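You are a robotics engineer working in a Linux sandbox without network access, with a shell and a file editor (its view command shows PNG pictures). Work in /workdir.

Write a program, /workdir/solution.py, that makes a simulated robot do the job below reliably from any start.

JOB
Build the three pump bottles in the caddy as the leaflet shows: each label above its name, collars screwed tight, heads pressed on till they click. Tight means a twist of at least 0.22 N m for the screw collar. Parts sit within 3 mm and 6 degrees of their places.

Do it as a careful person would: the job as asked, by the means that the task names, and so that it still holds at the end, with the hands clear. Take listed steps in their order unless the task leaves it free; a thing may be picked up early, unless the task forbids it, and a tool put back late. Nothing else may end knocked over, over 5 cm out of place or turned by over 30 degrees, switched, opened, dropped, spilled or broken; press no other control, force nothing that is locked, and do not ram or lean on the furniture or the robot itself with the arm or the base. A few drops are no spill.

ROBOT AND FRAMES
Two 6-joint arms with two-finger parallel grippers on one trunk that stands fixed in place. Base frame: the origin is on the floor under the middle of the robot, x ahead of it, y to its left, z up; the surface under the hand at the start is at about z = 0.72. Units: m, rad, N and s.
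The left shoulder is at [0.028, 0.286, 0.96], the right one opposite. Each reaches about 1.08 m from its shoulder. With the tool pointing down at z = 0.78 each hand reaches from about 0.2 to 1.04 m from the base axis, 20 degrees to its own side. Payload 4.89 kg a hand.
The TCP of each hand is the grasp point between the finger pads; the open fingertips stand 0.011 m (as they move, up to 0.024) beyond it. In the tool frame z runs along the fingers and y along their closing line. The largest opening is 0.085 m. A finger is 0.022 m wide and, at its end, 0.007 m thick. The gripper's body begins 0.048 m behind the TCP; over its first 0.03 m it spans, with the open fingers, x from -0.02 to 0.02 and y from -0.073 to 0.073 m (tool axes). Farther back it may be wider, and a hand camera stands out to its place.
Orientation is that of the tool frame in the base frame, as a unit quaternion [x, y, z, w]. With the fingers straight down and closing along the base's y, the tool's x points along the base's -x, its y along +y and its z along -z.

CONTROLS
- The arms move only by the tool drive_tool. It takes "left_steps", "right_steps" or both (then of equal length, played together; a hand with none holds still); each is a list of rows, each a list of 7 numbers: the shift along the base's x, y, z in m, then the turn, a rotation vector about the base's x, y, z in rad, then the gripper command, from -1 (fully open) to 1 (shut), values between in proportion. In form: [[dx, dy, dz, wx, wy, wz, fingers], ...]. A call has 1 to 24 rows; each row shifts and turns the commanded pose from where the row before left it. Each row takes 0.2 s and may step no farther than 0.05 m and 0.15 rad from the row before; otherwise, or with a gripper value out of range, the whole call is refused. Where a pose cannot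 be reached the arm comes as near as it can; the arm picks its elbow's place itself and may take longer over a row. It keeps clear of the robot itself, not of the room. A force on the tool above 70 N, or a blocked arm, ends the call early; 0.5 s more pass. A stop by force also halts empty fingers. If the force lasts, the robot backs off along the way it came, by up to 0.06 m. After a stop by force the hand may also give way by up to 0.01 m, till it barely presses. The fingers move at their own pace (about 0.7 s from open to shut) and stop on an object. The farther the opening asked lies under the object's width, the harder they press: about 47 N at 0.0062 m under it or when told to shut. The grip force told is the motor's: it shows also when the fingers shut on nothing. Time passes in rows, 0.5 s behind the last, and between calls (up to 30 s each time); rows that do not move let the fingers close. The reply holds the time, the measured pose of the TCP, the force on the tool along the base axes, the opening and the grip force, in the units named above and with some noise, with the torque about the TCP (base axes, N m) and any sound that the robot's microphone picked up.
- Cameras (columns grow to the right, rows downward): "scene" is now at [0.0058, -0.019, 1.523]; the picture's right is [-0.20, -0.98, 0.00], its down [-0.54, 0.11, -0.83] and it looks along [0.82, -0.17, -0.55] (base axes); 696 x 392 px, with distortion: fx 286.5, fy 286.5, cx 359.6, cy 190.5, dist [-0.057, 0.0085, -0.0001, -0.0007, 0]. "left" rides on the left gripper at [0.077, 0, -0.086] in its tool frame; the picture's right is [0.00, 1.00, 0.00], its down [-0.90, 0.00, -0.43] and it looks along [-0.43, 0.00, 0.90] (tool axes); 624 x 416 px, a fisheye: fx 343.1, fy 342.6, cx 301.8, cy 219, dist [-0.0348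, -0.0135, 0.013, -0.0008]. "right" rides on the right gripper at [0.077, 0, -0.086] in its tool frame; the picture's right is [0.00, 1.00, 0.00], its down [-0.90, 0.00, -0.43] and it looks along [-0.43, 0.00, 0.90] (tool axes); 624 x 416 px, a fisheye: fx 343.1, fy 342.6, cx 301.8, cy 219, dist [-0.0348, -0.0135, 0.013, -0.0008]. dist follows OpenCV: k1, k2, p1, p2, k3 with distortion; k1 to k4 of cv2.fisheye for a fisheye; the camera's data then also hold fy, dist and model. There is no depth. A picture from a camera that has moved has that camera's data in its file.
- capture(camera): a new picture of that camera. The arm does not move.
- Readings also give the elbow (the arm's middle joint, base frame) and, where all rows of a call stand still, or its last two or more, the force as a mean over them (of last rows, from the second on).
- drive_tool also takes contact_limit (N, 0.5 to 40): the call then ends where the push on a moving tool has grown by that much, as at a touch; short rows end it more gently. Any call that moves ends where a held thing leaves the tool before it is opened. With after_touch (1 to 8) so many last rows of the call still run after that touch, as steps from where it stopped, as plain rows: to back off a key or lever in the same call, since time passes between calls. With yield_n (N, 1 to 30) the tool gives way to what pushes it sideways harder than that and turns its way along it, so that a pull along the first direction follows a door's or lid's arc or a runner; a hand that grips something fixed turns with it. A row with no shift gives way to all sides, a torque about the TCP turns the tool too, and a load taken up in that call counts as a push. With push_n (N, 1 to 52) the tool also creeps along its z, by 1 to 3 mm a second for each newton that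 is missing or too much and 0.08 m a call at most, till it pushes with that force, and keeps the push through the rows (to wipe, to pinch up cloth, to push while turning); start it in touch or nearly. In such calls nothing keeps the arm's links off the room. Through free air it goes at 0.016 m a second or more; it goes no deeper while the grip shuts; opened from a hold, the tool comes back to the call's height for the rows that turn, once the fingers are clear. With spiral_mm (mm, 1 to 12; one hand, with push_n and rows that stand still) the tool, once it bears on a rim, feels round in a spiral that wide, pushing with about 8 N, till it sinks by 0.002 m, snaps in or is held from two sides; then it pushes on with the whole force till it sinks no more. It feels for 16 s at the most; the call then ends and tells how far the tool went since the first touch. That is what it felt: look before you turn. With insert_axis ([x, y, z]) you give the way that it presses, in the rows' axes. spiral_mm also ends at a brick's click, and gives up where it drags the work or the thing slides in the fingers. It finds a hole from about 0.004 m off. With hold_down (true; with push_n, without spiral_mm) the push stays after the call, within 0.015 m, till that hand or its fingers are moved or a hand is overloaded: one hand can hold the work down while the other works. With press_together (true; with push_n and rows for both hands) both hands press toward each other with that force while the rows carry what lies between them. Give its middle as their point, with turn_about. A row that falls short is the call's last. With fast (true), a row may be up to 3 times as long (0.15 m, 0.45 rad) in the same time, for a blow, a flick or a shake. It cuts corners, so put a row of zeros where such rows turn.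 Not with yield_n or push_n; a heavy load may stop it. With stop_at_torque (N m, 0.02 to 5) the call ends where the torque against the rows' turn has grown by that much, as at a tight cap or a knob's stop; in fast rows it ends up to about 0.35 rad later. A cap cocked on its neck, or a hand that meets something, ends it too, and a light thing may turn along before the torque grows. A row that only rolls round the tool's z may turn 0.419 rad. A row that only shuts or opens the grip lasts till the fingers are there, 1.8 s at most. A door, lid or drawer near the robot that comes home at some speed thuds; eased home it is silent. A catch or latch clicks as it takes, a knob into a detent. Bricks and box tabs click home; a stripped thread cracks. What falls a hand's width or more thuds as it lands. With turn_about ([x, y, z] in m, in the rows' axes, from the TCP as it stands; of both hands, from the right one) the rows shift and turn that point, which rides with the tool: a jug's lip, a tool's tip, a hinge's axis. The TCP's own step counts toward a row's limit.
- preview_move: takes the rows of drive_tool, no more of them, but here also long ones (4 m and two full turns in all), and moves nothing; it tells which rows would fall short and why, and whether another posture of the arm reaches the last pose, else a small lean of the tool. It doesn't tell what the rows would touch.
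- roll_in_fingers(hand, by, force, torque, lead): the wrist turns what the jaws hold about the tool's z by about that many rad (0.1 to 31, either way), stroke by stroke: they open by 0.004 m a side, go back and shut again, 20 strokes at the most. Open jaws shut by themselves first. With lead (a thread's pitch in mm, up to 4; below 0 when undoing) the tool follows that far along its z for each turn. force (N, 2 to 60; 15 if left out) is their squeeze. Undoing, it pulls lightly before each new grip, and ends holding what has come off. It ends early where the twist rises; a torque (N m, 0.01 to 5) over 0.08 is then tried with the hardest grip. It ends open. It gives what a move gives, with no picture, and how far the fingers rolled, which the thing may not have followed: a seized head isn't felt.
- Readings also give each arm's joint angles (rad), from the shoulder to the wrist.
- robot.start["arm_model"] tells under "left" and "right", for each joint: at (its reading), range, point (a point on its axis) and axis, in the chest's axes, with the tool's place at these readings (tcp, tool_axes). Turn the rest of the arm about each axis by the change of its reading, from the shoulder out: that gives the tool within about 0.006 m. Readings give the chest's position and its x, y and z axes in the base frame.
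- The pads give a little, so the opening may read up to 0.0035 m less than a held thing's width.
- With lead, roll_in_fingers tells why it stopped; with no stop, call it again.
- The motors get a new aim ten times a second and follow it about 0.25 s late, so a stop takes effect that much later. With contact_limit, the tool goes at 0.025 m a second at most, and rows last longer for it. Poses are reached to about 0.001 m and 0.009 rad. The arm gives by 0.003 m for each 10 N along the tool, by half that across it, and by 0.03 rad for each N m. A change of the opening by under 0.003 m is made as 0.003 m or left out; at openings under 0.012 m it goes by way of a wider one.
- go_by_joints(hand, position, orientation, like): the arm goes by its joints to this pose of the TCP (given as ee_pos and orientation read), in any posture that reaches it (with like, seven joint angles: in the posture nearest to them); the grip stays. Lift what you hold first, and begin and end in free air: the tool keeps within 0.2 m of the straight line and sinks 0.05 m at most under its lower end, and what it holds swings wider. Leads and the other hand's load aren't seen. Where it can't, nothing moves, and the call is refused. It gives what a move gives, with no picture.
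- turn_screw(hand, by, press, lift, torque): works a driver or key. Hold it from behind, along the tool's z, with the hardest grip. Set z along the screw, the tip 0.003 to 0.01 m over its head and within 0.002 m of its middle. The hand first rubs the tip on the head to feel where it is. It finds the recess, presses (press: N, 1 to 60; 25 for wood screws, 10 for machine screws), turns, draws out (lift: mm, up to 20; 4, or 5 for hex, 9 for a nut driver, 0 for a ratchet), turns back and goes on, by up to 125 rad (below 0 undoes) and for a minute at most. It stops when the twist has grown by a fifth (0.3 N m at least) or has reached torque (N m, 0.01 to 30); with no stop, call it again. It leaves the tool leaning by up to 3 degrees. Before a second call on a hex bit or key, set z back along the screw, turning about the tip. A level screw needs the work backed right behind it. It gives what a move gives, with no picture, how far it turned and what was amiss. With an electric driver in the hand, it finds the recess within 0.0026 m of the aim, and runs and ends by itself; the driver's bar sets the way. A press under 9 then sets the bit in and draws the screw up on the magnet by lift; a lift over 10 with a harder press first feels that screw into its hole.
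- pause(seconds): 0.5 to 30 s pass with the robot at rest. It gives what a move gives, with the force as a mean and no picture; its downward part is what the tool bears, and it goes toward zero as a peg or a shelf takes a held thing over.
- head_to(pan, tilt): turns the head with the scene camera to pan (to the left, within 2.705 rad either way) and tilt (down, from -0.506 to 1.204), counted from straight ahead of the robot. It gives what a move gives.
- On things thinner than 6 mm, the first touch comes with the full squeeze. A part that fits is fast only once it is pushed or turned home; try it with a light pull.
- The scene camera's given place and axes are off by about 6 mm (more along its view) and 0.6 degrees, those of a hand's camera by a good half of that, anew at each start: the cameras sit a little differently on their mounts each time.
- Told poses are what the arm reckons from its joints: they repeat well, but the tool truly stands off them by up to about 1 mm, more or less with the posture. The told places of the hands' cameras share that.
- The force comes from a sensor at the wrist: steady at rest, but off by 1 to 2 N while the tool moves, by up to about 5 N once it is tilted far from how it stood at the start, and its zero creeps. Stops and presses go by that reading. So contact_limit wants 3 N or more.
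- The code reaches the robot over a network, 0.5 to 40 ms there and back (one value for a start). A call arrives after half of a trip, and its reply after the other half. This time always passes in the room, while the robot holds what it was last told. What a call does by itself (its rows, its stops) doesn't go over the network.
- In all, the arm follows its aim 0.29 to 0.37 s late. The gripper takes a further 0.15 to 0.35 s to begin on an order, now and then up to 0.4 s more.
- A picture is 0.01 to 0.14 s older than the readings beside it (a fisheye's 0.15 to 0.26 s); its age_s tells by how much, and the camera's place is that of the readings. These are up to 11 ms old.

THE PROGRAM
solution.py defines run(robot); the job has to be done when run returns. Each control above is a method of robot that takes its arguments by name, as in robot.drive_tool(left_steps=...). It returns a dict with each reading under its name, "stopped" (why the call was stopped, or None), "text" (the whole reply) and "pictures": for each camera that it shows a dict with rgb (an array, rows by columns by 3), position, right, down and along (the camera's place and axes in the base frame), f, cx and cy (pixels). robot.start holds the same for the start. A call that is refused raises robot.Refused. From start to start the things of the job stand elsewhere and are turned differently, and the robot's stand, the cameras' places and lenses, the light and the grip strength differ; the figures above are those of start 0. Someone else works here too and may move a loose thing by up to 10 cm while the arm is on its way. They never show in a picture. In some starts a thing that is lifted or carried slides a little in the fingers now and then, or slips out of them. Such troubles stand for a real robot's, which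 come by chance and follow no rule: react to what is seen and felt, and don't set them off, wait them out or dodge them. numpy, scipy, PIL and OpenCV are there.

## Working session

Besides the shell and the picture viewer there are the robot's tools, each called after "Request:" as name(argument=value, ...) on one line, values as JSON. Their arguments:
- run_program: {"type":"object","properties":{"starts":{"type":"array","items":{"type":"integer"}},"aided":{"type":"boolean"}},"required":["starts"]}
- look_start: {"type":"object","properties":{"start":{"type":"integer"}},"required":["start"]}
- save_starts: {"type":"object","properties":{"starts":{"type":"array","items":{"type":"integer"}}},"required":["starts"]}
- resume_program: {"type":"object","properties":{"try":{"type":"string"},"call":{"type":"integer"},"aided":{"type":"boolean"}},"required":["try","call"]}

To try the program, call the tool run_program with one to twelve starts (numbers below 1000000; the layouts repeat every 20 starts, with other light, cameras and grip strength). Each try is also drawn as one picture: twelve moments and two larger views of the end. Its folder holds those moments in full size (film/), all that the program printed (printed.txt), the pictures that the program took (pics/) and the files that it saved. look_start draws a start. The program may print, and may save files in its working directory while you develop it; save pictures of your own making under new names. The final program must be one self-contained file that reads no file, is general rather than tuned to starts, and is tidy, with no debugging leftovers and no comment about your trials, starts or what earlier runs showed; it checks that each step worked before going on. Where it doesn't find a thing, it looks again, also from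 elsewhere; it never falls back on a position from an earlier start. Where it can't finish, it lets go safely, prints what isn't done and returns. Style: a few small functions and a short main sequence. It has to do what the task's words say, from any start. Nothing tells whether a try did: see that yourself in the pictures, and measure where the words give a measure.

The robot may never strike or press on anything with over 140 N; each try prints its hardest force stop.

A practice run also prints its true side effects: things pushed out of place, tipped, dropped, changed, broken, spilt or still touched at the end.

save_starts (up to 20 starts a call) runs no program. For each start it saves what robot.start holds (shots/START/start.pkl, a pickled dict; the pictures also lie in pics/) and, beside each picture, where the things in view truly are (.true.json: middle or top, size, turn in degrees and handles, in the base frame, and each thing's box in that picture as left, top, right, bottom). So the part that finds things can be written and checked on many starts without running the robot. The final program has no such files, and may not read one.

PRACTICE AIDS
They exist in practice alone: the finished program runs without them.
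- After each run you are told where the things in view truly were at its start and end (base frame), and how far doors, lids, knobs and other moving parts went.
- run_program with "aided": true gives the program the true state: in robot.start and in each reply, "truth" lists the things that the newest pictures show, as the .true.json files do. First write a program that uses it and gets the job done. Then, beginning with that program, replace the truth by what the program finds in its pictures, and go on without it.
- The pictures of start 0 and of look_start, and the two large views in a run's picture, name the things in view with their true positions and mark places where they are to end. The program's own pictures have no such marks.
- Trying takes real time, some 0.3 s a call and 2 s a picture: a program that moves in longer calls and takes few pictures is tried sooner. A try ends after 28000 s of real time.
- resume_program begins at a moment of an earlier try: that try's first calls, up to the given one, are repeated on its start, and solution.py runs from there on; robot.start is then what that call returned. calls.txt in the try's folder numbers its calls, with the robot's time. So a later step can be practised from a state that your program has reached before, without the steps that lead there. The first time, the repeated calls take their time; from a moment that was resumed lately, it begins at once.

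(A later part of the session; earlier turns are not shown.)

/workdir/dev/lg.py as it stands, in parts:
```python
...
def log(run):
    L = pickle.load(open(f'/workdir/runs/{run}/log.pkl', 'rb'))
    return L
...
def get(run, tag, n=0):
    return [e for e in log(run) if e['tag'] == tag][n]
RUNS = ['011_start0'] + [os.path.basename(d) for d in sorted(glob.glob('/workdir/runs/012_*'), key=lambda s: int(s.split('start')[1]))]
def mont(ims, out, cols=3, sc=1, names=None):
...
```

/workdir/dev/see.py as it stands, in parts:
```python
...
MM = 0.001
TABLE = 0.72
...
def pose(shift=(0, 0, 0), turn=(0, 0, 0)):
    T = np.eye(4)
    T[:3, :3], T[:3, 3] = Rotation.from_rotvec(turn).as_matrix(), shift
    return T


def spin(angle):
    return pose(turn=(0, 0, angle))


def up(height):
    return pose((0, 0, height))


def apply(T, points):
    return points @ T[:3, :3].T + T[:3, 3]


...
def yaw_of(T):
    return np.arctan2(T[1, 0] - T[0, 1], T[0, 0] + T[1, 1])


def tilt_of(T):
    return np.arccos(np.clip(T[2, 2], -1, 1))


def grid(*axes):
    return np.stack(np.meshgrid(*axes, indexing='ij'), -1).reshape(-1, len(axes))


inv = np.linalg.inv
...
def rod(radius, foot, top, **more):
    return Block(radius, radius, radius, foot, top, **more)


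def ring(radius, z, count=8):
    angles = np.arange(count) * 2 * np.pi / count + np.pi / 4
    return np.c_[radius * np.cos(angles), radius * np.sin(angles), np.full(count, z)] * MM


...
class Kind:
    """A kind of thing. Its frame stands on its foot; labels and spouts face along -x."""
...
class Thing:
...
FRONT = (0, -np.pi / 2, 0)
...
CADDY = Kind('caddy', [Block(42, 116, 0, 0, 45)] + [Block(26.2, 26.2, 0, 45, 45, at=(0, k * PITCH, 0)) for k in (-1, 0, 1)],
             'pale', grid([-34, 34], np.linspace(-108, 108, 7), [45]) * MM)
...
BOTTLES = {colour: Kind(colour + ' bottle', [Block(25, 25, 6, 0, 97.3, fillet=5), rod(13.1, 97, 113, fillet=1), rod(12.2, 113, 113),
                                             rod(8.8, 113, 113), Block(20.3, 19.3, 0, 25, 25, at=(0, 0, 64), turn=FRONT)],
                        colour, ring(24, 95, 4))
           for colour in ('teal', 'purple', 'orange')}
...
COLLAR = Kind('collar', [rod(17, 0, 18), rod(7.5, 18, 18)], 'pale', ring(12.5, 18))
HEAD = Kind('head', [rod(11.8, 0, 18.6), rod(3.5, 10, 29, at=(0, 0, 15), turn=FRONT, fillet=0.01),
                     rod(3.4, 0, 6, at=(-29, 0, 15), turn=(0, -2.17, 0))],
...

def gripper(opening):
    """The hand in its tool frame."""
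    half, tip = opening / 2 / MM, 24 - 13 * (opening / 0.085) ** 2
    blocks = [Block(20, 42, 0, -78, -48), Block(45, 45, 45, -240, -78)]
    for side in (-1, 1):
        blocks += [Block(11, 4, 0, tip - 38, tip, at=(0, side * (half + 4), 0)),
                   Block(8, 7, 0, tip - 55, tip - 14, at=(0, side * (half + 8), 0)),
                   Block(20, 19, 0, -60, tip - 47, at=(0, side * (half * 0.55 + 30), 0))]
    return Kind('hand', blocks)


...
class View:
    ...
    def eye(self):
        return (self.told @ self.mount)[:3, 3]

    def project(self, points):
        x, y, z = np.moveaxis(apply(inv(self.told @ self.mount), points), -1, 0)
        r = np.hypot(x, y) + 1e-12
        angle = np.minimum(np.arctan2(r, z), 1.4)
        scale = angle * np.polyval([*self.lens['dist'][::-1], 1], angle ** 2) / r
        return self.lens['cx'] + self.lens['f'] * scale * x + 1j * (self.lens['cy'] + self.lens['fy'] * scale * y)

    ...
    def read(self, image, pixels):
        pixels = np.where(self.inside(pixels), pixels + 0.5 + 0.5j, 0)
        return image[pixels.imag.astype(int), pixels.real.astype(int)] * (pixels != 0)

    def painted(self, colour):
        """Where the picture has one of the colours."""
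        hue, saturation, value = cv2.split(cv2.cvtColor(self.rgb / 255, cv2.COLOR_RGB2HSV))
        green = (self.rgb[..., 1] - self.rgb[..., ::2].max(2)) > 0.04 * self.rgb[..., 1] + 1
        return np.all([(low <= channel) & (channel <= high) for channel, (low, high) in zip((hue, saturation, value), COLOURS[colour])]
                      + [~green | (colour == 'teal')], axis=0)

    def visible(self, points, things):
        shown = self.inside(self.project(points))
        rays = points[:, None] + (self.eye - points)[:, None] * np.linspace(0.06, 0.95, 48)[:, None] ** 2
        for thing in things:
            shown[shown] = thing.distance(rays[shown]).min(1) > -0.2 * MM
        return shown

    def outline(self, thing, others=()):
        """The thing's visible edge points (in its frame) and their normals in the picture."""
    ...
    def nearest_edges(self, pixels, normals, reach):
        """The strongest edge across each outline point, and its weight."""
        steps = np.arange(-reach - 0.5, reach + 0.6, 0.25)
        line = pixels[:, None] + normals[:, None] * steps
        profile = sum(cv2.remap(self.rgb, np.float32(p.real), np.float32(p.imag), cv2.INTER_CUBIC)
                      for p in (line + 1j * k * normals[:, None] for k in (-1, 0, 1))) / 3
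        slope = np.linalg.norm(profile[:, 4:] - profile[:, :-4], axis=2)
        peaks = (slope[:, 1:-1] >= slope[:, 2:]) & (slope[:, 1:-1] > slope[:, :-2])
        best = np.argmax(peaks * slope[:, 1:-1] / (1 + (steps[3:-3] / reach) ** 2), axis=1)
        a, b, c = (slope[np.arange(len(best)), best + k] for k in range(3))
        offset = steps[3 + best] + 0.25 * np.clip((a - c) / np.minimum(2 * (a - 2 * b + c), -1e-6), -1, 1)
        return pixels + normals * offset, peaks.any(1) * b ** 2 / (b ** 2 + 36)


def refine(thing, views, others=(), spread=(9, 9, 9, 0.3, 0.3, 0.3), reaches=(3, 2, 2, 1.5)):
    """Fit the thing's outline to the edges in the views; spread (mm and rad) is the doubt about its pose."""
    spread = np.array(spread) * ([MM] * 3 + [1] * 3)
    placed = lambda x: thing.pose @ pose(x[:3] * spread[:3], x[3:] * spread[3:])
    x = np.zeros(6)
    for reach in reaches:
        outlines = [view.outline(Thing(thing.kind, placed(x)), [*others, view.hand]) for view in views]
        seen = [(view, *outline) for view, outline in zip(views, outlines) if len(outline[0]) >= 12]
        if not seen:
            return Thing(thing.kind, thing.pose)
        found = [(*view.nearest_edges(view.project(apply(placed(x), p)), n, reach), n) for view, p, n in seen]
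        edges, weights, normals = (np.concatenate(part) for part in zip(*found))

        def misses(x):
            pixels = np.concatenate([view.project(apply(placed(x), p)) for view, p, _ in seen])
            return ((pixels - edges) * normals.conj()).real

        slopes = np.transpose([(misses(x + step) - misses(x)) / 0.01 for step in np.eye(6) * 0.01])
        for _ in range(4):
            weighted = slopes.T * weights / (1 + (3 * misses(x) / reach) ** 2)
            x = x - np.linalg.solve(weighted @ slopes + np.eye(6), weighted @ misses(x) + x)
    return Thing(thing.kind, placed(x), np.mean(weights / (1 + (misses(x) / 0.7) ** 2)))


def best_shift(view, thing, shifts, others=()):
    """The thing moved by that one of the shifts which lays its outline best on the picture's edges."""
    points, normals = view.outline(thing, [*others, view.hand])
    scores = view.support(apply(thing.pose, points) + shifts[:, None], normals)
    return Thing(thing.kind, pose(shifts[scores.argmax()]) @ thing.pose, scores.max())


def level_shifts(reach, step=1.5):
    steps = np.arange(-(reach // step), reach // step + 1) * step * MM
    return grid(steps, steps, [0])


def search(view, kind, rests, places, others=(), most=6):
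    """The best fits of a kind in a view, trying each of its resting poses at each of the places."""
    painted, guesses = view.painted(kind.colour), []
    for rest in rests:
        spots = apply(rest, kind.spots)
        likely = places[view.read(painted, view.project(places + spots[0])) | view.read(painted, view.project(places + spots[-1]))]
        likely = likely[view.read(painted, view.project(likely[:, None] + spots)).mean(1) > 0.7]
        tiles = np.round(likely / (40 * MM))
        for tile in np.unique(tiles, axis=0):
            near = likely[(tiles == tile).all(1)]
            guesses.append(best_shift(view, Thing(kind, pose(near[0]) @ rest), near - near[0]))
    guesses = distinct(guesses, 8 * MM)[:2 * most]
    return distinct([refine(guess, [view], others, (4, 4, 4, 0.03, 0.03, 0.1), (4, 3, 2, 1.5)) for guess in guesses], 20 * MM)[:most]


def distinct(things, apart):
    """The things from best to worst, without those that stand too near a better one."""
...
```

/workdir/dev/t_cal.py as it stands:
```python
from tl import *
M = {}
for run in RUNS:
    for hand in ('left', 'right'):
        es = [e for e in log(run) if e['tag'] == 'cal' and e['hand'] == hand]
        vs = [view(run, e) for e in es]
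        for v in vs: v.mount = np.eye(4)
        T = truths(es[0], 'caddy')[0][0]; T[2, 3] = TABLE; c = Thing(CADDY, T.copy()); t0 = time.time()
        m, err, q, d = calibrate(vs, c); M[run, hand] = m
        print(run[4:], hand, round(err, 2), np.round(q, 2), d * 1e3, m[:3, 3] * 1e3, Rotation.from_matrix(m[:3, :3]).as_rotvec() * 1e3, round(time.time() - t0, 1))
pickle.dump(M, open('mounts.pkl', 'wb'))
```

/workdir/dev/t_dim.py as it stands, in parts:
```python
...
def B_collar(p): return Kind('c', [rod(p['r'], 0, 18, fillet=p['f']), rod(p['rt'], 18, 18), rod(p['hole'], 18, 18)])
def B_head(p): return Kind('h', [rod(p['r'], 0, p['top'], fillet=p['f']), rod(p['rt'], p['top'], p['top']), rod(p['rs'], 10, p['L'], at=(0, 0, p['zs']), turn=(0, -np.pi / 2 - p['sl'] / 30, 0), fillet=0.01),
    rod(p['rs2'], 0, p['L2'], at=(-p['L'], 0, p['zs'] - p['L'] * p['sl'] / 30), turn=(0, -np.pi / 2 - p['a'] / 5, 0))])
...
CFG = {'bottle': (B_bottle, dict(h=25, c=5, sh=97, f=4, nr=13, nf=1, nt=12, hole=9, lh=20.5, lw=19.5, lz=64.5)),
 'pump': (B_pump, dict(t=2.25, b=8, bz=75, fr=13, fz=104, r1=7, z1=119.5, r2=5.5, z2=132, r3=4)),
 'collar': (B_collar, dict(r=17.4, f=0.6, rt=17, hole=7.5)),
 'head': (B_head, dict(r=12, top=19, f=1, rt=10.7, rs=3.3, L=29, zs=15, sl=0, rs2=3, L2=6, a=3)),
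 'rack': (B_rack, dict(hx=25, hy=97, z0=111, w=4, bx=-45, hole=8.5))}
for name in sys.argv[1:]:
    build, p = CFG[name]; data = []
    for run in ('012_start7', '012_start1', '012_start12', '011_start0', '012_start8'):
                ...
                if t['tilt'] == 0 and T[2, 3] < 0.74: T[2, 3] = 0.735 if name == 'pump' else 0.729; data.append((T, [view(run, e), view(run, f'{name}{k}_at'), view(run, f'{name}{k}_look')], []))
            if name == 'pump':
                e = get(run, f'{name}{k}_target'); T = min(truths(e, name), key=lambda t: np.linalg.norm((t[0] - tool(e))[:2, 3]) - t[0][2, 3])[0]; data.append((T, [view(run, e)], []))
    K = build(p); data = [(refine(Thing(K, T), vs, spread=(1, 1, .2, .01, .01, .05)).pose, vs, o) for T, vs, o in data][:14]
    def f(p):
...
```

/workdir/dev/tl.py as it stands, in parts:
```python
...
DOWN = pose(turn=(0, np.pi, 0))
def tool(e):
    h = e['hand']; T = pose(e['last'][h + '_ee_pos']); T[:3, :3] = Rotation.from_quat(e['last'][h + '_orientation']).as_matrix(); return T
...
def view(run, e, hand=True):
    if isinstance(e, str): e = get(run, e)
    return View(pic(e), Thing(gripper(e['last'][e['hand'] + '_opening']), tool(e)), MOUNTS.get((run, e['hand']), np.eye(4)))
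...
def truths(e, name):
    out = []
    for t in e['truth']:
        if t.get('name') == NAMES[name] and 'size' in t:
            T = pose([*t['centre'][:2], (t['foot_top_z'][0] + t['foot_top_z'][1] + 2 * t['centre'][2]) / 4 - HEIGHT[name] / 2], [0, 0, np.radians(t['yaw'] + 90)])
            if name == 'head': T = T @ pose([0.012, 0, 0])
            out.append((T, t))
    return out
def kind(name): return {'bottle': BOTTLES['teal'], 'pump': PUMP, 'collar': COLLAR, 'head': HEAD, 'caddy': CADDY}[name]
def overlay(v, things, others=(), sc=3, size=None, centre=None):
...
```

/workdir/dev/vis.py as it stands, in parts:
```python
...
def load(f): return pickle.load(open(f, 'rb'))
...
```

```bash
cd /workdir/dev; python - <<'EOF'
s = open('see.py').read()
s = s.replace('''    painted, guesses = view.painted(kind.colour), []
''', '''    painted, guesses = view.painted(kind.colour), []
    painted[int(view.project(apply(view.hand.pose, np.array([0.011, 0, 0.011]))).imag):] = False    # the fingers' rows
''')
s = s.replace('''    return distinct([refine(guess, [view], others, (4, 4, 4, 0.03, 0.03, 0.1), (4, 3, 2, 1.5)) for guess in guesses], 20 * MM)[:most]
''', '''    fits = [refine(guess, [view], others, (4, 4, 4, 0.03, 0.03, 0.1), (4, 3, 2, 1.5)) for guess in guesses]
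    for fit in fits:
        spots = apply(fit.pose, kind.spots)
        fit.quality *= min(1, 0.2 + np.mean(view.read(painted, view.project(spots)) & view.visible(spots, others)))
    return distinct(fits, 20 * MM)[:most]


def track(view, thing, others, shifts, turns=(np.eye(4),), spread=(9, 9, 9, 0.3, 0.3, 0.3), earlier=()):
    """Fit a thing that may have moved by one of the shifts (base frame) and one of the turns (its own frame)."""
    guesses = [best_shift(view, Thing(thing.kind, thing.pose @ turn), shifts, others) for turn in turns]
    guesses = sorted(guesses, key=lambda t: -t.quality)[:3]
    return max((refine(guess, [view, *earlier], others, spread) for guess in guesses), key=lambda t: t.quality)
''')
open('see.py', 'w').write(s)
EOF
cat > t_hand.py <<'EOF'
from tl import *
import sys, collections
rng = np.random.default_rng(0)
D = collections.defaultdict(list)
SEAT = {'bottle': 0.012, 'pump': 0.023, 'collar': 0.113, 'head': 0.1545}
def nearest(e, name, p, zmin=0): return min([t for t in truths(e, name) if t[1]['centre'][2] > zmin], key=lambda t: np.linalg.norm(t[0][:3, 3] - p))
for run in RUNS[int(sys.argv[1])::2]:
    for name, k in product(('bottle', 'pump', 'collar', 'head'), (1, 0, -1)):
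        try: g = get(run, f'{name}{k}_grip', -1); get(run, f'{name}{k}_over')
        except IndexError: continue
        K = kind(name); T0, t0 = nearest(g, name, apply(tool(g), np.array([0, 0, 0.016])) - [0, 0, {'bottle': .07, 'pump': .115}.get(name, .01)])
        if t0['tilt'] > 3: continue
        grip = inv(tool(g)) @ T0
        for tag in ('target', 'over'):
            e = get(run, f'{name}{k}_{tag}'); v = view(run, e); H = tool(e)
            guess = H @ grip; guess[:3, 3] += H[:3, :3] @ (rng.normal(size=3) * [.8, .3, .5]) * MM
            T, t = nearest(e, name, guess[:3, 3])
            shifts = grid(np.arange(-2, 2.1, 1), [0], np.arange(-2, 30 if name == 'bottle' else 4, 1)) * MM @ H[:3, :3].T
            turns = [spin(a) for a in np.arange(-.48, .5, .04)] if name == 'head' else [np.eye(4)]
            pivot = {'bottle': .07, 'pump': .115}.get(name, .01)
            r = track(v, Thing(K, guess), [], shifts, turns, (1, 0.5, 1, 0.01, 0.02, 0.03))
            err = (r.pose - T)[:3, 3] * 1e3
            cad = Thing(CADDY, truths(e, 'caddy')[0][0]); cad.pose[2, 3] = TABLE; seat = cad.pose @ pose([0, k * .074, 0])
            placed = [Thing(kind(n), X) for n in SEAT for X, _ in truths(e, n) if abs(X[2, 3] - TABLE - SEAT[n]) < .002 and abs(X[1, 3] - cad.pose[1, 3]) < .1]
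            if name == 'bottle':
                f = track(v, Thing(CADDY, pose(rng.normal(size=3) * [.002, .002, 0]) @ cad.pose), placed + [r], level_shifts(6), spread=(3, 3, .5, .002, .002, .03))
                terr = (f.pose @ pose([0, k * .074, 0]) - seat)[:3, 3] * 1e3; ty = yaw_of(f.pose) - yaw_of(cad.pose)
            else:
                b = min([x for x in placed if x.kind is BOTTLES['teal']], key=lambda x: np.linalg.norm(x.pose[:3, 3] - seat[:3, 3]))
                f = track(v, Thing(b.kind, seat @ up(.012)), [x for x in placed if x is not b] + [r, cad], level_shifts(3, 1), spread=(2, 2, .3, .002, .002, .05))
                terr = (f.pose - b.pose)[:3, 3] * 1e3; ty = yaw_of(f.pose) - yaw_of(b.pose)
            row = [*err, np.degrees(yaw_of(r.pose) - yaw_of(T)) * (name in ('bottle', 'head')), np.degrees(tilt_of(r.pose)), r.quality, *terr, np.degrees(ty), f.quality, *(err - terr)[:2]]
            D[name, tag].append(row)
            if np.abs(row[-2:]).max() > 1.7 or abs(err[2]) > 2 or abs(row[3]) > 2: print(run, name, k, tag, np.array(row))
pickle.dump(dict(D), open(f'h{sys.argv[1]}.pkl', 'wb'))
EOF
cat > t_hand_sum.py <<'EOF'
from tl import *
a, b = (pickle.load(open(f'h{i}.pkl', 'rb')) for i in (0, 1))
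print('held: dx dy dz yaw tilt q | target dx dy dz yaw q | rel x y')
for k in a:
    x = np.array(a[k] + b[k]); print(k, len(x)); print('  mean', x.mean(0)); print('  std ', x.std(0), 'minq', x[:, [5, 10]].min(0))
EOF
export OMP_NUM_THREADS=1 OPENBLAS_NUM_THREADS=1; python t_hand.py 0 > d1.txt 2>&1 & python t_hand.py 1 > d2.txt 2>&1; wait; cat d1.txt d2.txt | head -30; python t_hand_sum.py
```

```text
011_start0 pump 1 target [ 0.74  0.32  0.94  0.    0.5   0.45  3.61 -0.83  0.31 -0.31  0.46 -2.87  1.14]
011_start0 pump 0 target [ 0.06 -0.22  0.1  -0.    0.23  0.47  2.6  -0.63  0.29  0.13  0.46 -2.54  0.41]
011_start0 head 1 target [ 0.27 -0.35 -0.99  0.11  0.99  0.45 -1.9  -0.67  0.21 -0.64  0.73  2.16  0.32]
011_start0 head 0 target [-0.56  0.89  1.27  3.14  0.4   0.33 -2.37 -0.47  0.27 -0.01  0.74  1.8   1.36]
011_start0 head 0 over [ 2.   -0.5  -2.16  0.98  0.45  0.36 -0.62 -0.4   0.22  0.33  0.71  2.62 -0.1 ]
012_start2 pump 1 target [ 0.85  0.05 -2.34 -0.    0.68  0.5  -0.6   0.68  0.3  -0.64  0.56  1.45 -0.63]
012_start2 pump 1 over [-0.88 -1.23  1.77 -0.    0.83  0.28 -0.51  0.98  0.17  0.25  0.71 -0.37 -2.21]
012_start2 pump 0 target [ 2.03  1.72 -1.37  0.    0.41  0.6  -1.68  0.88  0.3  -0.11  0.61  3.71  0.85]
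012_start2 pump -1 target [ 1.73  0.87 -0.37  0.    0.34  0.6  -0.26  0.53  0.41  0.5   0.67  1.99  0.34]
012_start2 collar 1 target [-0.58  0.62  0.59  0.    0.66  0.6   3.12  0.01  0.27  0.09  0.51 -3.7   0.61]
012_start2 head 1 target [ 0.89 -0.24  0.6  -2.17  0.27  0.38  0.07  1.18  0.25  0.02  0.84  0.82 -1.41]
012_start2 head 1 over [ 2.36 -0.28 -1.49 -1.7   0.57  0.36  0.33  1.26  0.3   0.35  0.84  2.02 -1.53]
012_start2 head -1 target [-1.32 -0.6   2.32 -2.56  0.21  0.36  0.36  1.26  0.39  0.29  0.76 -1.68 -1.87]
012_start2 head -1 over [-0.58 -0.39  2.33 -3.4   0.17  0.32  0.55  1.21  0.35  0.33  0.85 -1.13 -1.6 ]
012_start4 bottle 1 target [ 0.8  -1.18 -2.51  0.43  0.63  0.44 -0.1  -0.85  0.07  0.39  0.92  0.91 -0.33]
012_start4 bottle 1 over [ 0.77  0.65 -2.35  0.12  0.5   0.33  0.27 -1.02 -0.11  0.41  0.79  0.5   1.67]
012_start4 bottle 0 over [ 2.07 -0.97 -2.57  0.51  1.16  0.35  0.58 -0.86  0.15  0.39  0.64  1.49 -0.11]
012_start4 pump 0 over [ 1.94  0.19 -2.35  0.    0.16  0.25  0.31 -0.96  0.16  0.27  0.61  1.63  1.15]
012_start4 pump -1 target [ 1.21 -1.06 -1.14  0.    0.48  0.53 -0.82 -1.54  0.34  0.16  0.71  2.03  0.48]
012_start4 pump -1 over [ 2.34  0.27 -3.91 -0.    0.29  0.23 -0.21 -1.46  0.17  0.26  0.68  2.55  1.73]
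012_start4 collar 0 over [ 2.62  0.2  -0.65  0.    0.32  0.26  0.31 -0.91  0.24 -0.18  0.71  2.3   1.1 ]
012_start4 collar -1 target [-1.34  0.51  1.   -0.    0.71  0.34 -0.2  -1.8   0.34  0.42  0.66 -1.14  2.31]
012_start4 head 1 target [ 0.94 -1.6  -2.27 -0.21  0.84  0.48 -0.42 -0.89  0.27  0.03  0.81  1.36 -0.71]
012_start4 head 1 over [ 2.03  0.29 -0.79  2.77  0.72  0.25 -0.23 -0.89  0.14  0.23  0.82  2.26  1.18]
012_start4 head 0 target [-0.11  0.17 -0.52  3.72  0.42  0.26 -2.01 -1.53  0.23 -1.01  0.78  1.9   1.7 ]
012_start4 head -1 target [ 0.77 -0.75 -1.62 -0.15  1.16  0.52 -1.71 -0.83  0.16 -0.55  0.84  2.48  0.07]
012_start7 pump 0 target [ 1.46  0.15 -1.05  0.    0.57  0.56 -1.2   0.12  0.25  0.24  0.62  2.67  0.03]
012_start7 pump -1 target [ 0.7   0.36 -2.09 -0.    0.43  0.56 -0.38 -0.54  0.28 -1.61  0.61  1.08  0.89]
012_start7 collar 1 target [-0.18 -0.1   0.9   0.    1.12  0.58  3.96  0.72  0.27  0.33  0.5  -4.13 -0.82]
012_start7 head 1 target [ 0.55 -0.33 -1.67  0.36  1.42  0.52 -2.2  -0.44  0.27 -1.13  0.77  2.75  0.11]
held: dx dy dz yaw tilt q | target dx dy dz yaw q | rel x y
('bottle', 'target') 39
  mean [ 0.24  0.19  0.19  0.01  0.44  0.53  0.11 -0.08 -0.03  0.08  0.86  0.13  0.27]
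  std  [0.81 0.69 1.32 0.29 0.18 0.11 0.72 0.88 0.25 0.2  0.07 0.71 0.89] minq [0.27 0.58]
('bottle', 'over') 39
  mean [ 0.3   0.09  0.26 -0.02  0.4   0.52  0.41  0.11 -0.02  0.08  0.74 -0.11 -0.02]
  std  [0.73 0.58 1.33 0.31 0.23 0.11 0.62 0.96 0.26 0.2  0.07 0.65 0.93] minq [0.28 0.53]
('pump', 'target') 39
  mean [ 1.27  0.29 -0.28  0.    0.5   0.48  0.28  0.04  0.29 -0.05  0.61  0.98  0.25]
  std  [0.78 1.03 1.02 0.   0.26 0.11 1.34 0.86 0.06 0.56 0.06 1.63 0.73] minq [0.2  0.46]
('pump', 'over') 39
  mean [ 1.37  0.15 -0.6   0.    0.45  0.46  0.07  0.09  0.24  0.14  0.66  1.3   0.06]
  std  [0.9  0.84 1.06 0.   0.25 0.13 0.43 0.9  0.06 0.31 0.03 0.79 0.81] minq [0.23 0.61]
('collar', 'target') 38
  mean [ 0.16  0.16  0.74  0.    0.68  0.57  0.31  0.06  0.35 -0.    0.65 -0.15  0.1 ]
  std  [1.03 0.66 0.93 0.   0.31 0.13 1.41 1.06 0.08 0.34 0.09 1.69 0.99] minq [0.24 0.49]
('collar', 'over') 38
  mean [ 0.17  0.01  0.69  0.    0.59  0.6  -0.    0.06  0.25  0.05  0.73  0.18 -0.05]
  std  [0.94 0.63 0.88 0.   0.36 0.14 0.68 0.97 0.07 0.31 0.04 0.86 0.8 ] minq [0.16 0.64]
('head', 'target') 36
  mean [ 0.64  0.13 -0.42 -0.33  0.87  0.43 -0.64  0.16  0.31 -0.09  0.76  1.28 -0.04]
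  std  [0.73 0.67 1.07 1.6  0.42 0.09 0.89 0.95 0.07 0.48 0.05 1.14 0.78] minq [0.2  0.57]
('head', 'over') 36
  mean [ 0.77  0.11 -0.39 -0.23  0.86  0.4   0.06  0.18  0.25  0.11  0.8   0.71 -0.07]
  std  [0.93 0.51 1.29 1.64 0.4  0.07 0.39 0.92 0.08 0.35 0.04 1.12 0.82] minq [0.25 0.71]
```

```bash
cd /workdir/dev; cat > t_ov.py <<'EOF'
from tl import *
ims = []; names = []
def nearest(e, name, p, zmin=0): return min([t for t in truths(e, name) if t[1]['centre'][2] > zmin], key=lambda t: np.linalg.norm(t[0][:3, 3] - p))
for run, name, k in (('012_start4', 'head', 1), ('012_start2', 'head', -1), ('012_start4', 'collar', 0)):
    g = get(run, f'{name}{k}_grip', -1); T0, t0 = nearest(g, name, apply(tool(g), np.array([0, 0, 0.026]))); grip = inv(tool(g)) @ T0
    for tag in ('grip', 'lift', 'target', 'over'):
        e = get(run, f'{name}{k}_{tag}', -1); v = view(run, e); H = tool(e)
        shifts = grid(np.arange(-2, 2.1, 1), [0], np.arange(-2, 4, 1)) * MM @ H[:3, :3].T
        r = track(v, Thing(kind(name), H @ grip), [], shifts, [spin(a) for a in np.arange(-.48, .5, .04)] if name == 'head' else [np.eye(4)], (1, 0.5, 1, 0.01, 0.02, 0.03))
        T, t = nearest(e, name, r.pose[:3, 3])
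        print(run, name, tag, (inv(H) @ r.pose)[:3, 3] * 1e3, (inv(H) @ T)[:3, 3] * 1e3, round(r.quality, 2), (inv(H) @ v.told)[:3, 3] * 1e3, (inv(H) @ v.told @ v.mount)[:3, 3] * 1e3)
        im = overlay(v, [r], sc=3, size=460).astype(float); ims.append(255 * (im / 255) ** 0.6); names.append(f'{run[4:]} {tag} {r.quality:.2f}')
mont(ims, '../pics/m.png', 4, 1, names)
EOF
python t_ov.py
```

```text
012_start4 head grip [ 1.4   0.69 27.12] [ 0.2   1.06 26.65] 0.35 [ 77.15  -0.06 -86.61] [ 75.68   2.68 -91.39]
012_start4 head lift [ 1.68  0.9  26.09] [ 0.6   1.27 26.7 ] 0.34 [ 76.96  -0.26 -86.71] [ 75.48   2.48 -91.49]
012_start4 head target [ 1.77  0.25 26.9 ] [ 1.04  1.35 26.42] 0.4 [ 77.22  -0.33 -86.54] [ 75.75   2.42 -91.32]
012_start4 head over [ 0.56  0.94 24.57] [ 1.13  0.31 26.25] 0.27 [ 76.94  -0.29 -86.89] [ 75.46   2.46 -91.67]
012_start2 head grip [ 1.43 -0.62 24.59] [ 0.5  -1.13 25.75] 0.37 [ 77.18   0.07 -86.64] [ 77.97   0.46 -87.95]
012_start2 head lift [ 0.62 -0.69 25.45] [ 0.86 -0.26 26.05] 0.37 [ 76.78   0.1  -86.44] [ 77.57   0.49 -87.75]
012_start2 head target [ 0.69 -0.79 24.76] [-0.   -0.35 25.55] 0.36 [ 76.75   0.43 -86.69] [ 77.53   0.82 -88.  ]
012_start2 head over [ 0.78 -0.8  24.72] [ 0.87 -0.93 25.8 ] 0.32 [ 76.84   0.1  -86.86] [ 77.62   0.49 -88.16]
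012_start4 collar grip [ 5.39 -0.71 26.62] [ 7.08  0.36 25.65] 0.59 [ 75.84  -0.08 -84.17] [ 81.45  -1.71 -93.97]
012_start4 collar lift [ 5.86 -0.55 25.62] [ 7.48  0.06 25.86] 0.66 [ 75.76   0.02 -84.24] [ 81.39  -1.61 -94.03]
012_start4 collar target [ 6.95  0.15 24.46] [ 6.66 -0.35 25.6 ] 0.28 [ 75.93  -0.75 -84.25] [ 81.56  -2.4  -94.03]
012_start4 collar over [ 5.84 -0.81 24.92] [ 6.87  0.24 24.56] 0.65 [ 75.68  -0.73 -83.91] [ 81.3  -2.4 -93.7]
```

View /workdir/pics/m.png

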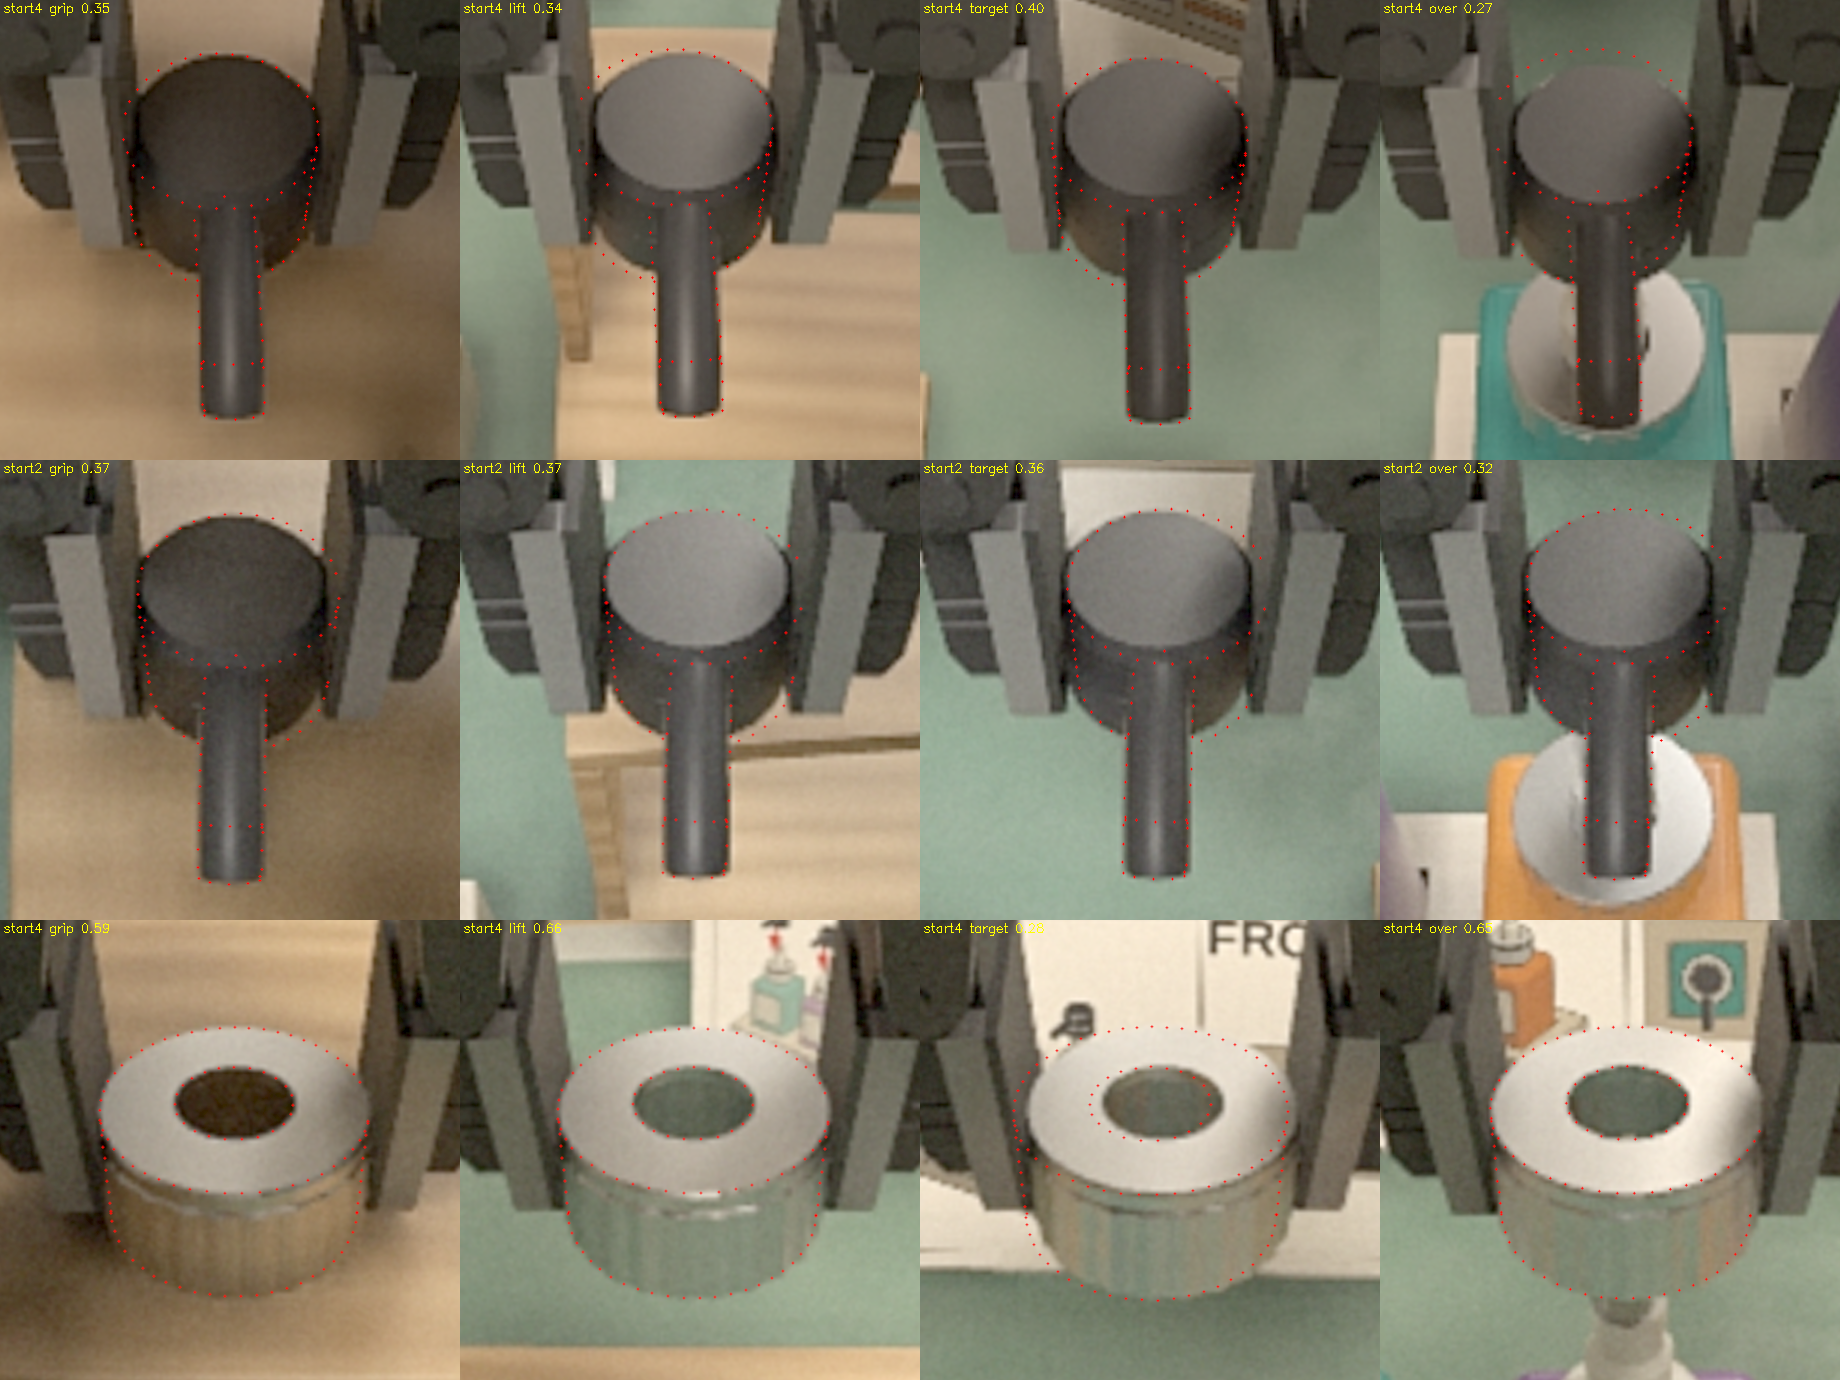

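```bash
cd /workdir/dev; python - <<'EOF'
s = open('see.py').read()
a = s.index('def refine('); b = s.index('def best_shift(')
s = s[:a] + '''def refine(thing, views, others=(), spread=(9, 9, 9, 0.3, 0.3, 0.3), reaches=(3, 2, 2, 1.5), expected=None):
    """Fit the thing's outline to the edges in the views. The spread (mm, rad) is the doubt about its expected pose."""
    spread = np.array(spread) * ([MM] * 3 + [1] * 3)
    pivot = up(thing.kind.spots[:, 2].mean())
    base = (thing.pose if expected is None else expected) @ pivot
    placed = lambda x: base @ pose(x[:3] * spread[:3], x[3:] * spread[3:]) @ inv(pivot)
    x = steps_of(inv(base) @ thing.pose @ pivot) / spread
    for reach in reaches:
        outlines = [(view, *view.outline(Thing(thing.kind, placed(x)), [*others, view.hand])) for view in views]
        outlines = [outline for outline in outlines if len(outline[1]) >= 12]
        if not outlines:
            return Thing(thing.kind, thing.pose)
        found = [(*view.nearest_edges(view.project(apply(placed(x), p)), n, reach), n) for view, p, n in outlines]
        edges, weights, normals = (np.concatenate(part) for part in zip(*found))

        def misses(x):
            pixels = np.concatenate([view.project(apply(placed(x), p)) for view, p, _ in outlines])
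            return ((pixels - edges) * normals.conj()).real

        slopes = np.transpose([(misses(x + step) - misses(x)) / 0.01 for step in np.eye(6) * 0.01])
        for _ in range(4):
            weighted = slopes.T * weights / (1 + (3 * misses(x) / reach) ** 2) * 60 / len(weights)
            x = x - np.linalg.solve(weighted @ slopes + np.eye(6), weighted @ misses(x) + x)
    return Thing(thing.kind, placed(x), np.mean(weights / (1 + (misses(x) / 0.7) ** 2)))


''' + s[b:]
s = s.replace('''def grid(''', '''def steps_of(T):
    return np.r_[T[:3, 3], Rotation.from_matrix(T[:3, :3]).as_rotvec()]


def grid(''')
s = s.replace("peaks.any(1) * b ** 2 / (b ** 2 + 36)", "peaks.any(1) * b ** 2 / (b ** 2 + (2 + 0.03 * profile.mean((1, 2))) ** 2)")
s = s.replace("refine(guess, [view, *earlier], others, spread)", "refine(guess, [view, *earlier], others, spread, expected=thing.pose)")
open('see.py', 'w').write(s)
s = open('t_dim.py').read()
s = s.replace("if name == 'pump':\n", "if name in ('pump', 'head'):\n")
s = s.replace("T = min(truths(e, name), key=lambda t: np.linalg.norm((t[0] - tool(e))[:2, 3]) - t[0][2, 3])[0]; data.append((T, [view(run, e)], []))",
 "T = min(truths(e, name), key=lambda t: np.linalg.norm((t[0] - tool(e))[:2, 3]) - t[0][2, 3])[0]; v = view(run, e); T = track(v, Thing(build2(p), T), [], level_shifts(2, .5), spread=(1, 1, .3, .01, .01, .05)).pose; data.append((T, [v], []))")
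s = s.replace("    build, p = CFG[name]; data = []", "    build, p = CFG[name]; data = []; build2 = lambda p: Kind('x', build(p).blocks, '', kind(name).spots)").replace("K = build(p)", "K = build2(p)").replace("[:14]", "[:24]")
s = s.replace("dict(r=12, top=19, f=1, rt=10.7, rs=3.3, L=29, zs=15, sl=0, rs2=3, L2=6, a=3)", "dict(r=11.8, top=18.7, f=1.5, rt=10.6, rs=3.5, L=29, zs=15, sl=0, rs2=3.4, L2=6, a=3, z0=0, r0=11.8, zm=9)")
s = s.replace("[rod(p['r'], 0, p['top'], fillet=p['f']),", "[rod(p['r'], p['z0'], p['top'] - p['f']),").replace(", r0=11.8, zm=9", "")
open('t_dim.py', 'w').write(s)
EOF
export OMP_NUM_THREADS=1 OPENBLAS_NUM_THREADS=1; timeout 570 python t_dim.py head
```

```text
head 24 0.599
head 0.622 {'r': 12.0, 'top': 18.7, 'f': 2.0, 'rt': 10.6, 'rs': 3.5, 'L': 29.75, 'zs': 14.75, 'sl': 0, 'rs2': 3.4, 'L2': 6, 'a': 3.25, 'z0': 0}
```

```bash
cd /workdir/dev; python - <<'EOF'
s = open('see.py').read()
a = s.index("HEAD = Kind("); b = s.index("def gripper(")
s = s[:a] + '''HEAD = Kind('head', [rod(12, 0, 16.7), rod(10.6, 16, 18.7), rod(3.5, 10, 29.7, at=(0, 0, 14.8), turn=FRONT, fillet=0.01),
                     rod(3.4, 0, 6, at=(-29.7, 0, 14.8), turn=(0, -2.22, 0))],
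            'black', np.vstack([ring(8, 15, 4), grid([-17, -23, -29], [0], [15]) * MM]))


''' + s[b:]
open('see.py', 'w').write(s)
s = open('t_hand.py').read()
s = s.replace("grid(np.arange(-2, 2.1, 1), [0], np.arange(-2, 30 if name == 'bottle' else 4, 1))", "grid(np.arange(-2, 2.1, 1), np.arange(-2.1, 2.2, .7), np.arange(-2, 30 if name == 'bottle' else 4, 1))")
s = s.replace("(1, 0.5, 1, 0.01, 0.02, 0.03))", "(1, 1, 9 if name == 'bottle' else 1.5, 0.01, 0.02, 0.3))")
s = s.replace("err = (r.pose - T)[:3, 3] * 1e3", "err = (r.pose @ up(.1 * (name == 'pump')) - T @ up(.1 * (name == 'pump')))[:3, 3] * 1e3")
s = s.replace("if np.abs(row[-2:]).max() > 1.7 or abs(err[2]) > 2 or abs(row[3]) > 2:", "if tag == 'over' and (np.abs(row[-2:]).max() > 1.7 or abs(err[2]) > 2 or abs(row[3]) > 2):")
open('t_hand.py', 'w').write(s)
EOF
export OMP_NUM_THREADS=1 OPENBLAS_NUM_THREADS=1; python t_cal.py | awk '{printf "%s ", $3}'; python t_hand.py 0 > d1.txt 2>&1 & python t_hand.py 1 > d2.txt 2>&1; wait; cat d1.txt d2.txt | head -20; python t_hand_sum.py
```

```text
0.43 0.32 0.51 0.41 0.44 0.56 0.56 0.31 0.68 0.45 0.36 0.56 0.38 0.38 0.49 0.51 0.43 0.29 0.31 0.56 0.59 0.73 0.5 0.41 0.46 0.47 011_start0 head 0 over [ 1.11 -0.67  0.05  0.51  0.44  0.59 -0.61 -0.43  0.23  0.29  0.74  1.71 -0.24]
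held: dx dy dz yaw tilt q | target dx dy dz yaw q | rel x y
('bottle', 'target') 39
  mean [ 0.19  0.22  0.43  0.02  0.43  0.62  0.11 -0.1  -0.01  0.08  0.86  0.08  0.33]
  std  [0.65 1.14 0.59 0.28 0.19 0.03 0.72 0.94 0.11 0.2  0.07 0.56 1.03] minq [0.53 0.56]
('bottle', 'over') 39
  mean [ 0.21  0.01  0.54 -0.06  0.37  0.62  0.34  0.11 -0.01  0.08  0.74 -0.13 -0.1 ]
  std  [0.57 1.1  0.47 0.29 0.17 0.03 0.62 0.95 0.15 0.19 0.06 0.45 0.52] minq [0.58 0.58]
('pump', 'target') 39
  mean [ 0.46  0.24  0.05  0.    0.55  0.58  0.25  0.03  0.26 -0.03  0.62  0.21  0.21]
  std  [0.53 0.93 0.58 0.   0.29 0.04 1.19 0.85 0.01 0.47 0.07 1.33 0.45] minq [0.51 0.4 ]
('pump', 'over') 39
  mean [0.56 0.3  0.05 0.   0.5  0.58 0.08 0.09 0.25 0.14 0.68 0.48 0.21]
  std  [0.47 0.98 0.79 0.   0.28 0.05 0.44 0.89 0.02 0.29 0.03 0.51 0.44] minq [0.43 0.63]
('collar', 'target') 38
  mean [0.24 0.3  0.65 0.   0.62 0.65 0.22 0.06 0.28 0.01 0.66 0.02 0.24]
  std  [0.57 1.1  0.53 0.   0.27 0.04 1.22 1.06 0.03 0.32 0.08 1.33 0.43] minq [0.57 0.48]
('collar', 'over') 38
  mean [0.26 0.19 0.61 0.   0.54 0.67 0.01 0.06 0.25 0.05 0.75 0.26 0.13]
  std  [0.61 1.08 0.6  0.   0.31 0.04 0.67 0.98 0.03 0.31 0.03 0.58 0.48] minq [0.56 0.67]
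('head', 'target') 36
  mean [ 0.67  0.36  0.6   0.11  0.41  0.67 -0.64  0.17  0.27 -0.1   0.76  1.31  0.19]
  std  [0.4  1.08 0.48 0.41 0.25 0.04 0.91 0.95 0.03 0.48 0.06 0.97 0.39] minq [0.55 0.57]
('head', 'over') 36
  mean [0.71 0.34 0.67 0.19 0.45 0.64 0.07 0.18 0.25 0.1  0.81 0.64 0.16]
  std  [0.42 0.94 0.56 0.38 0.25 0.03 0.39 0.91 0.04 0.33 0.04 0.49 0.45] minq [0.58 0.72]
```

```bash
cd /workdir/dev
python - <<'EOF'
from tl import *
ims = []
for run in ('012_start7', '012_start3', '012_start15'):
    e = [e for e in log(run) if e['tag'] == 'cal' and e['hand'] == 'left'][3]; v = view(run, e); T = truths(e, 'caddy')[0][0]; T[2, 3] = TABLE
    hsv = cv2.cvtColor(v.rgb / 255, cv2.COLOR_RGB2HSV)
    for k in (1, 0, -1):
        print(run, k, [(z, *np.median(hsv[(p := v.project(apply(T, grid([-42], k * 74 + np.arange(-20, 21, 5), [z]) * MM))).imag.round().astype(int), p.real.round().astype(int)], 0).round(2).tolist()) for z in (40, 37, 34, 31)])
EOF
```

```text
012_start7 1 [(40, 38.599998474121094, 0.25999999046325684, 0.3400000035762787), (37, 154.22999572753906, 0.4000000059604645, 0.20000000298023224), (34, 166.5, 0.6399999856948853, 0.18000000715255737), (31, 157.1699981689453, 0.4300000071525574, 0.1899999976158142)]
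012_start7 0 [(40, 37.97999954223633, 0.27000001072883606, 0.3199999928474426), (37, 321.260009765625, 0.28999999165534973, 0.17000000178813934), (34, 292.510009765625, 0.41999998688697815, 0.1599999964237213), (31, 306.8900146484375, 0.3100000023841858, 0.1599999964237213)]
012_start7 -1 [(40, 34.310001373291016, 0.25, 0.5899999737739563), (37, 25.700000762939453, 0.6600000262260437, 0.5400000214576721), (34, 25.360000610351562, 0.8100000023841858, 0.550000011920929), (31, 24.790000915527344, 0.6800000071525574, 0.5400000214576721)]
012_start3 1 [(40, 51.25, 0.1599999964237213, 0.2800000011920929), (37, 168.5500030517578, 0.6200000047683716, 0.17000000178813934), (34, 171.67999267578125, 0.6800000071525574, 0.17000000178813934), (31, 154.38999938964844, 0.3100000023841858, 0.1899999976158142)]
012_start3 0 [(40, 41.970001220703125, 0.17000000178813934, 0.25999999046325684), (37, 281.25, 0.47999998927116394, 0.14000000059604645), (34, 279.1199951171875, 0.46000000834465027, 0.15000000596046448), (31, 309.0899963378906, 0.17000000178813934, 0.18000000715255737)]
012_start3 -1 [(40, 31.93000030517578, 0.2800000011920929, 0.5), (37, 25.34000015258789, 0.7699999809265137, 0.46000000834465027), (34, 25.90999984741211, 0.7900000214576721, 0.46000000834465027), (31, 28.0, 0.36000001430511475, 0.5299999713897705)]
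012_start15 1 [(40, 48.0, 0.2199999988079071, 0.3799999952316284), (37, 161.63999938964844, 0.5, 0.23999999463558197), (34, 166.83999633789062, 0.6100000143051147, 0.23000000417232513), (31, 122.26000213623047, 0.15000000596046448, 0.3100000023841858)]
012_start15 0 [(40, 40.4900016784668, 0.25, 0.3700000047683716), (37, 300.79998779296875, 0.30000001192092896, 0.20999999344348907), (34, 288.1199951171875, 0.38999998569488525, 0.20000000298023224), (31, 334.489990234375, 0.14000000059604645, 0.27000001072883606)]
012_start15 -1 [(40, 37.91999816894531, 0.23999999463558197, 0.6700000166893005), (37, 25.969999313354492, 0.6299999952316284, 0.6299999952316284), (34, 25.920000076293945, 0.7900000214576721, 0.6399999856948853), (31, 25.18000030517578, 0.6200000047683716, 0.6299999952316284)]
```

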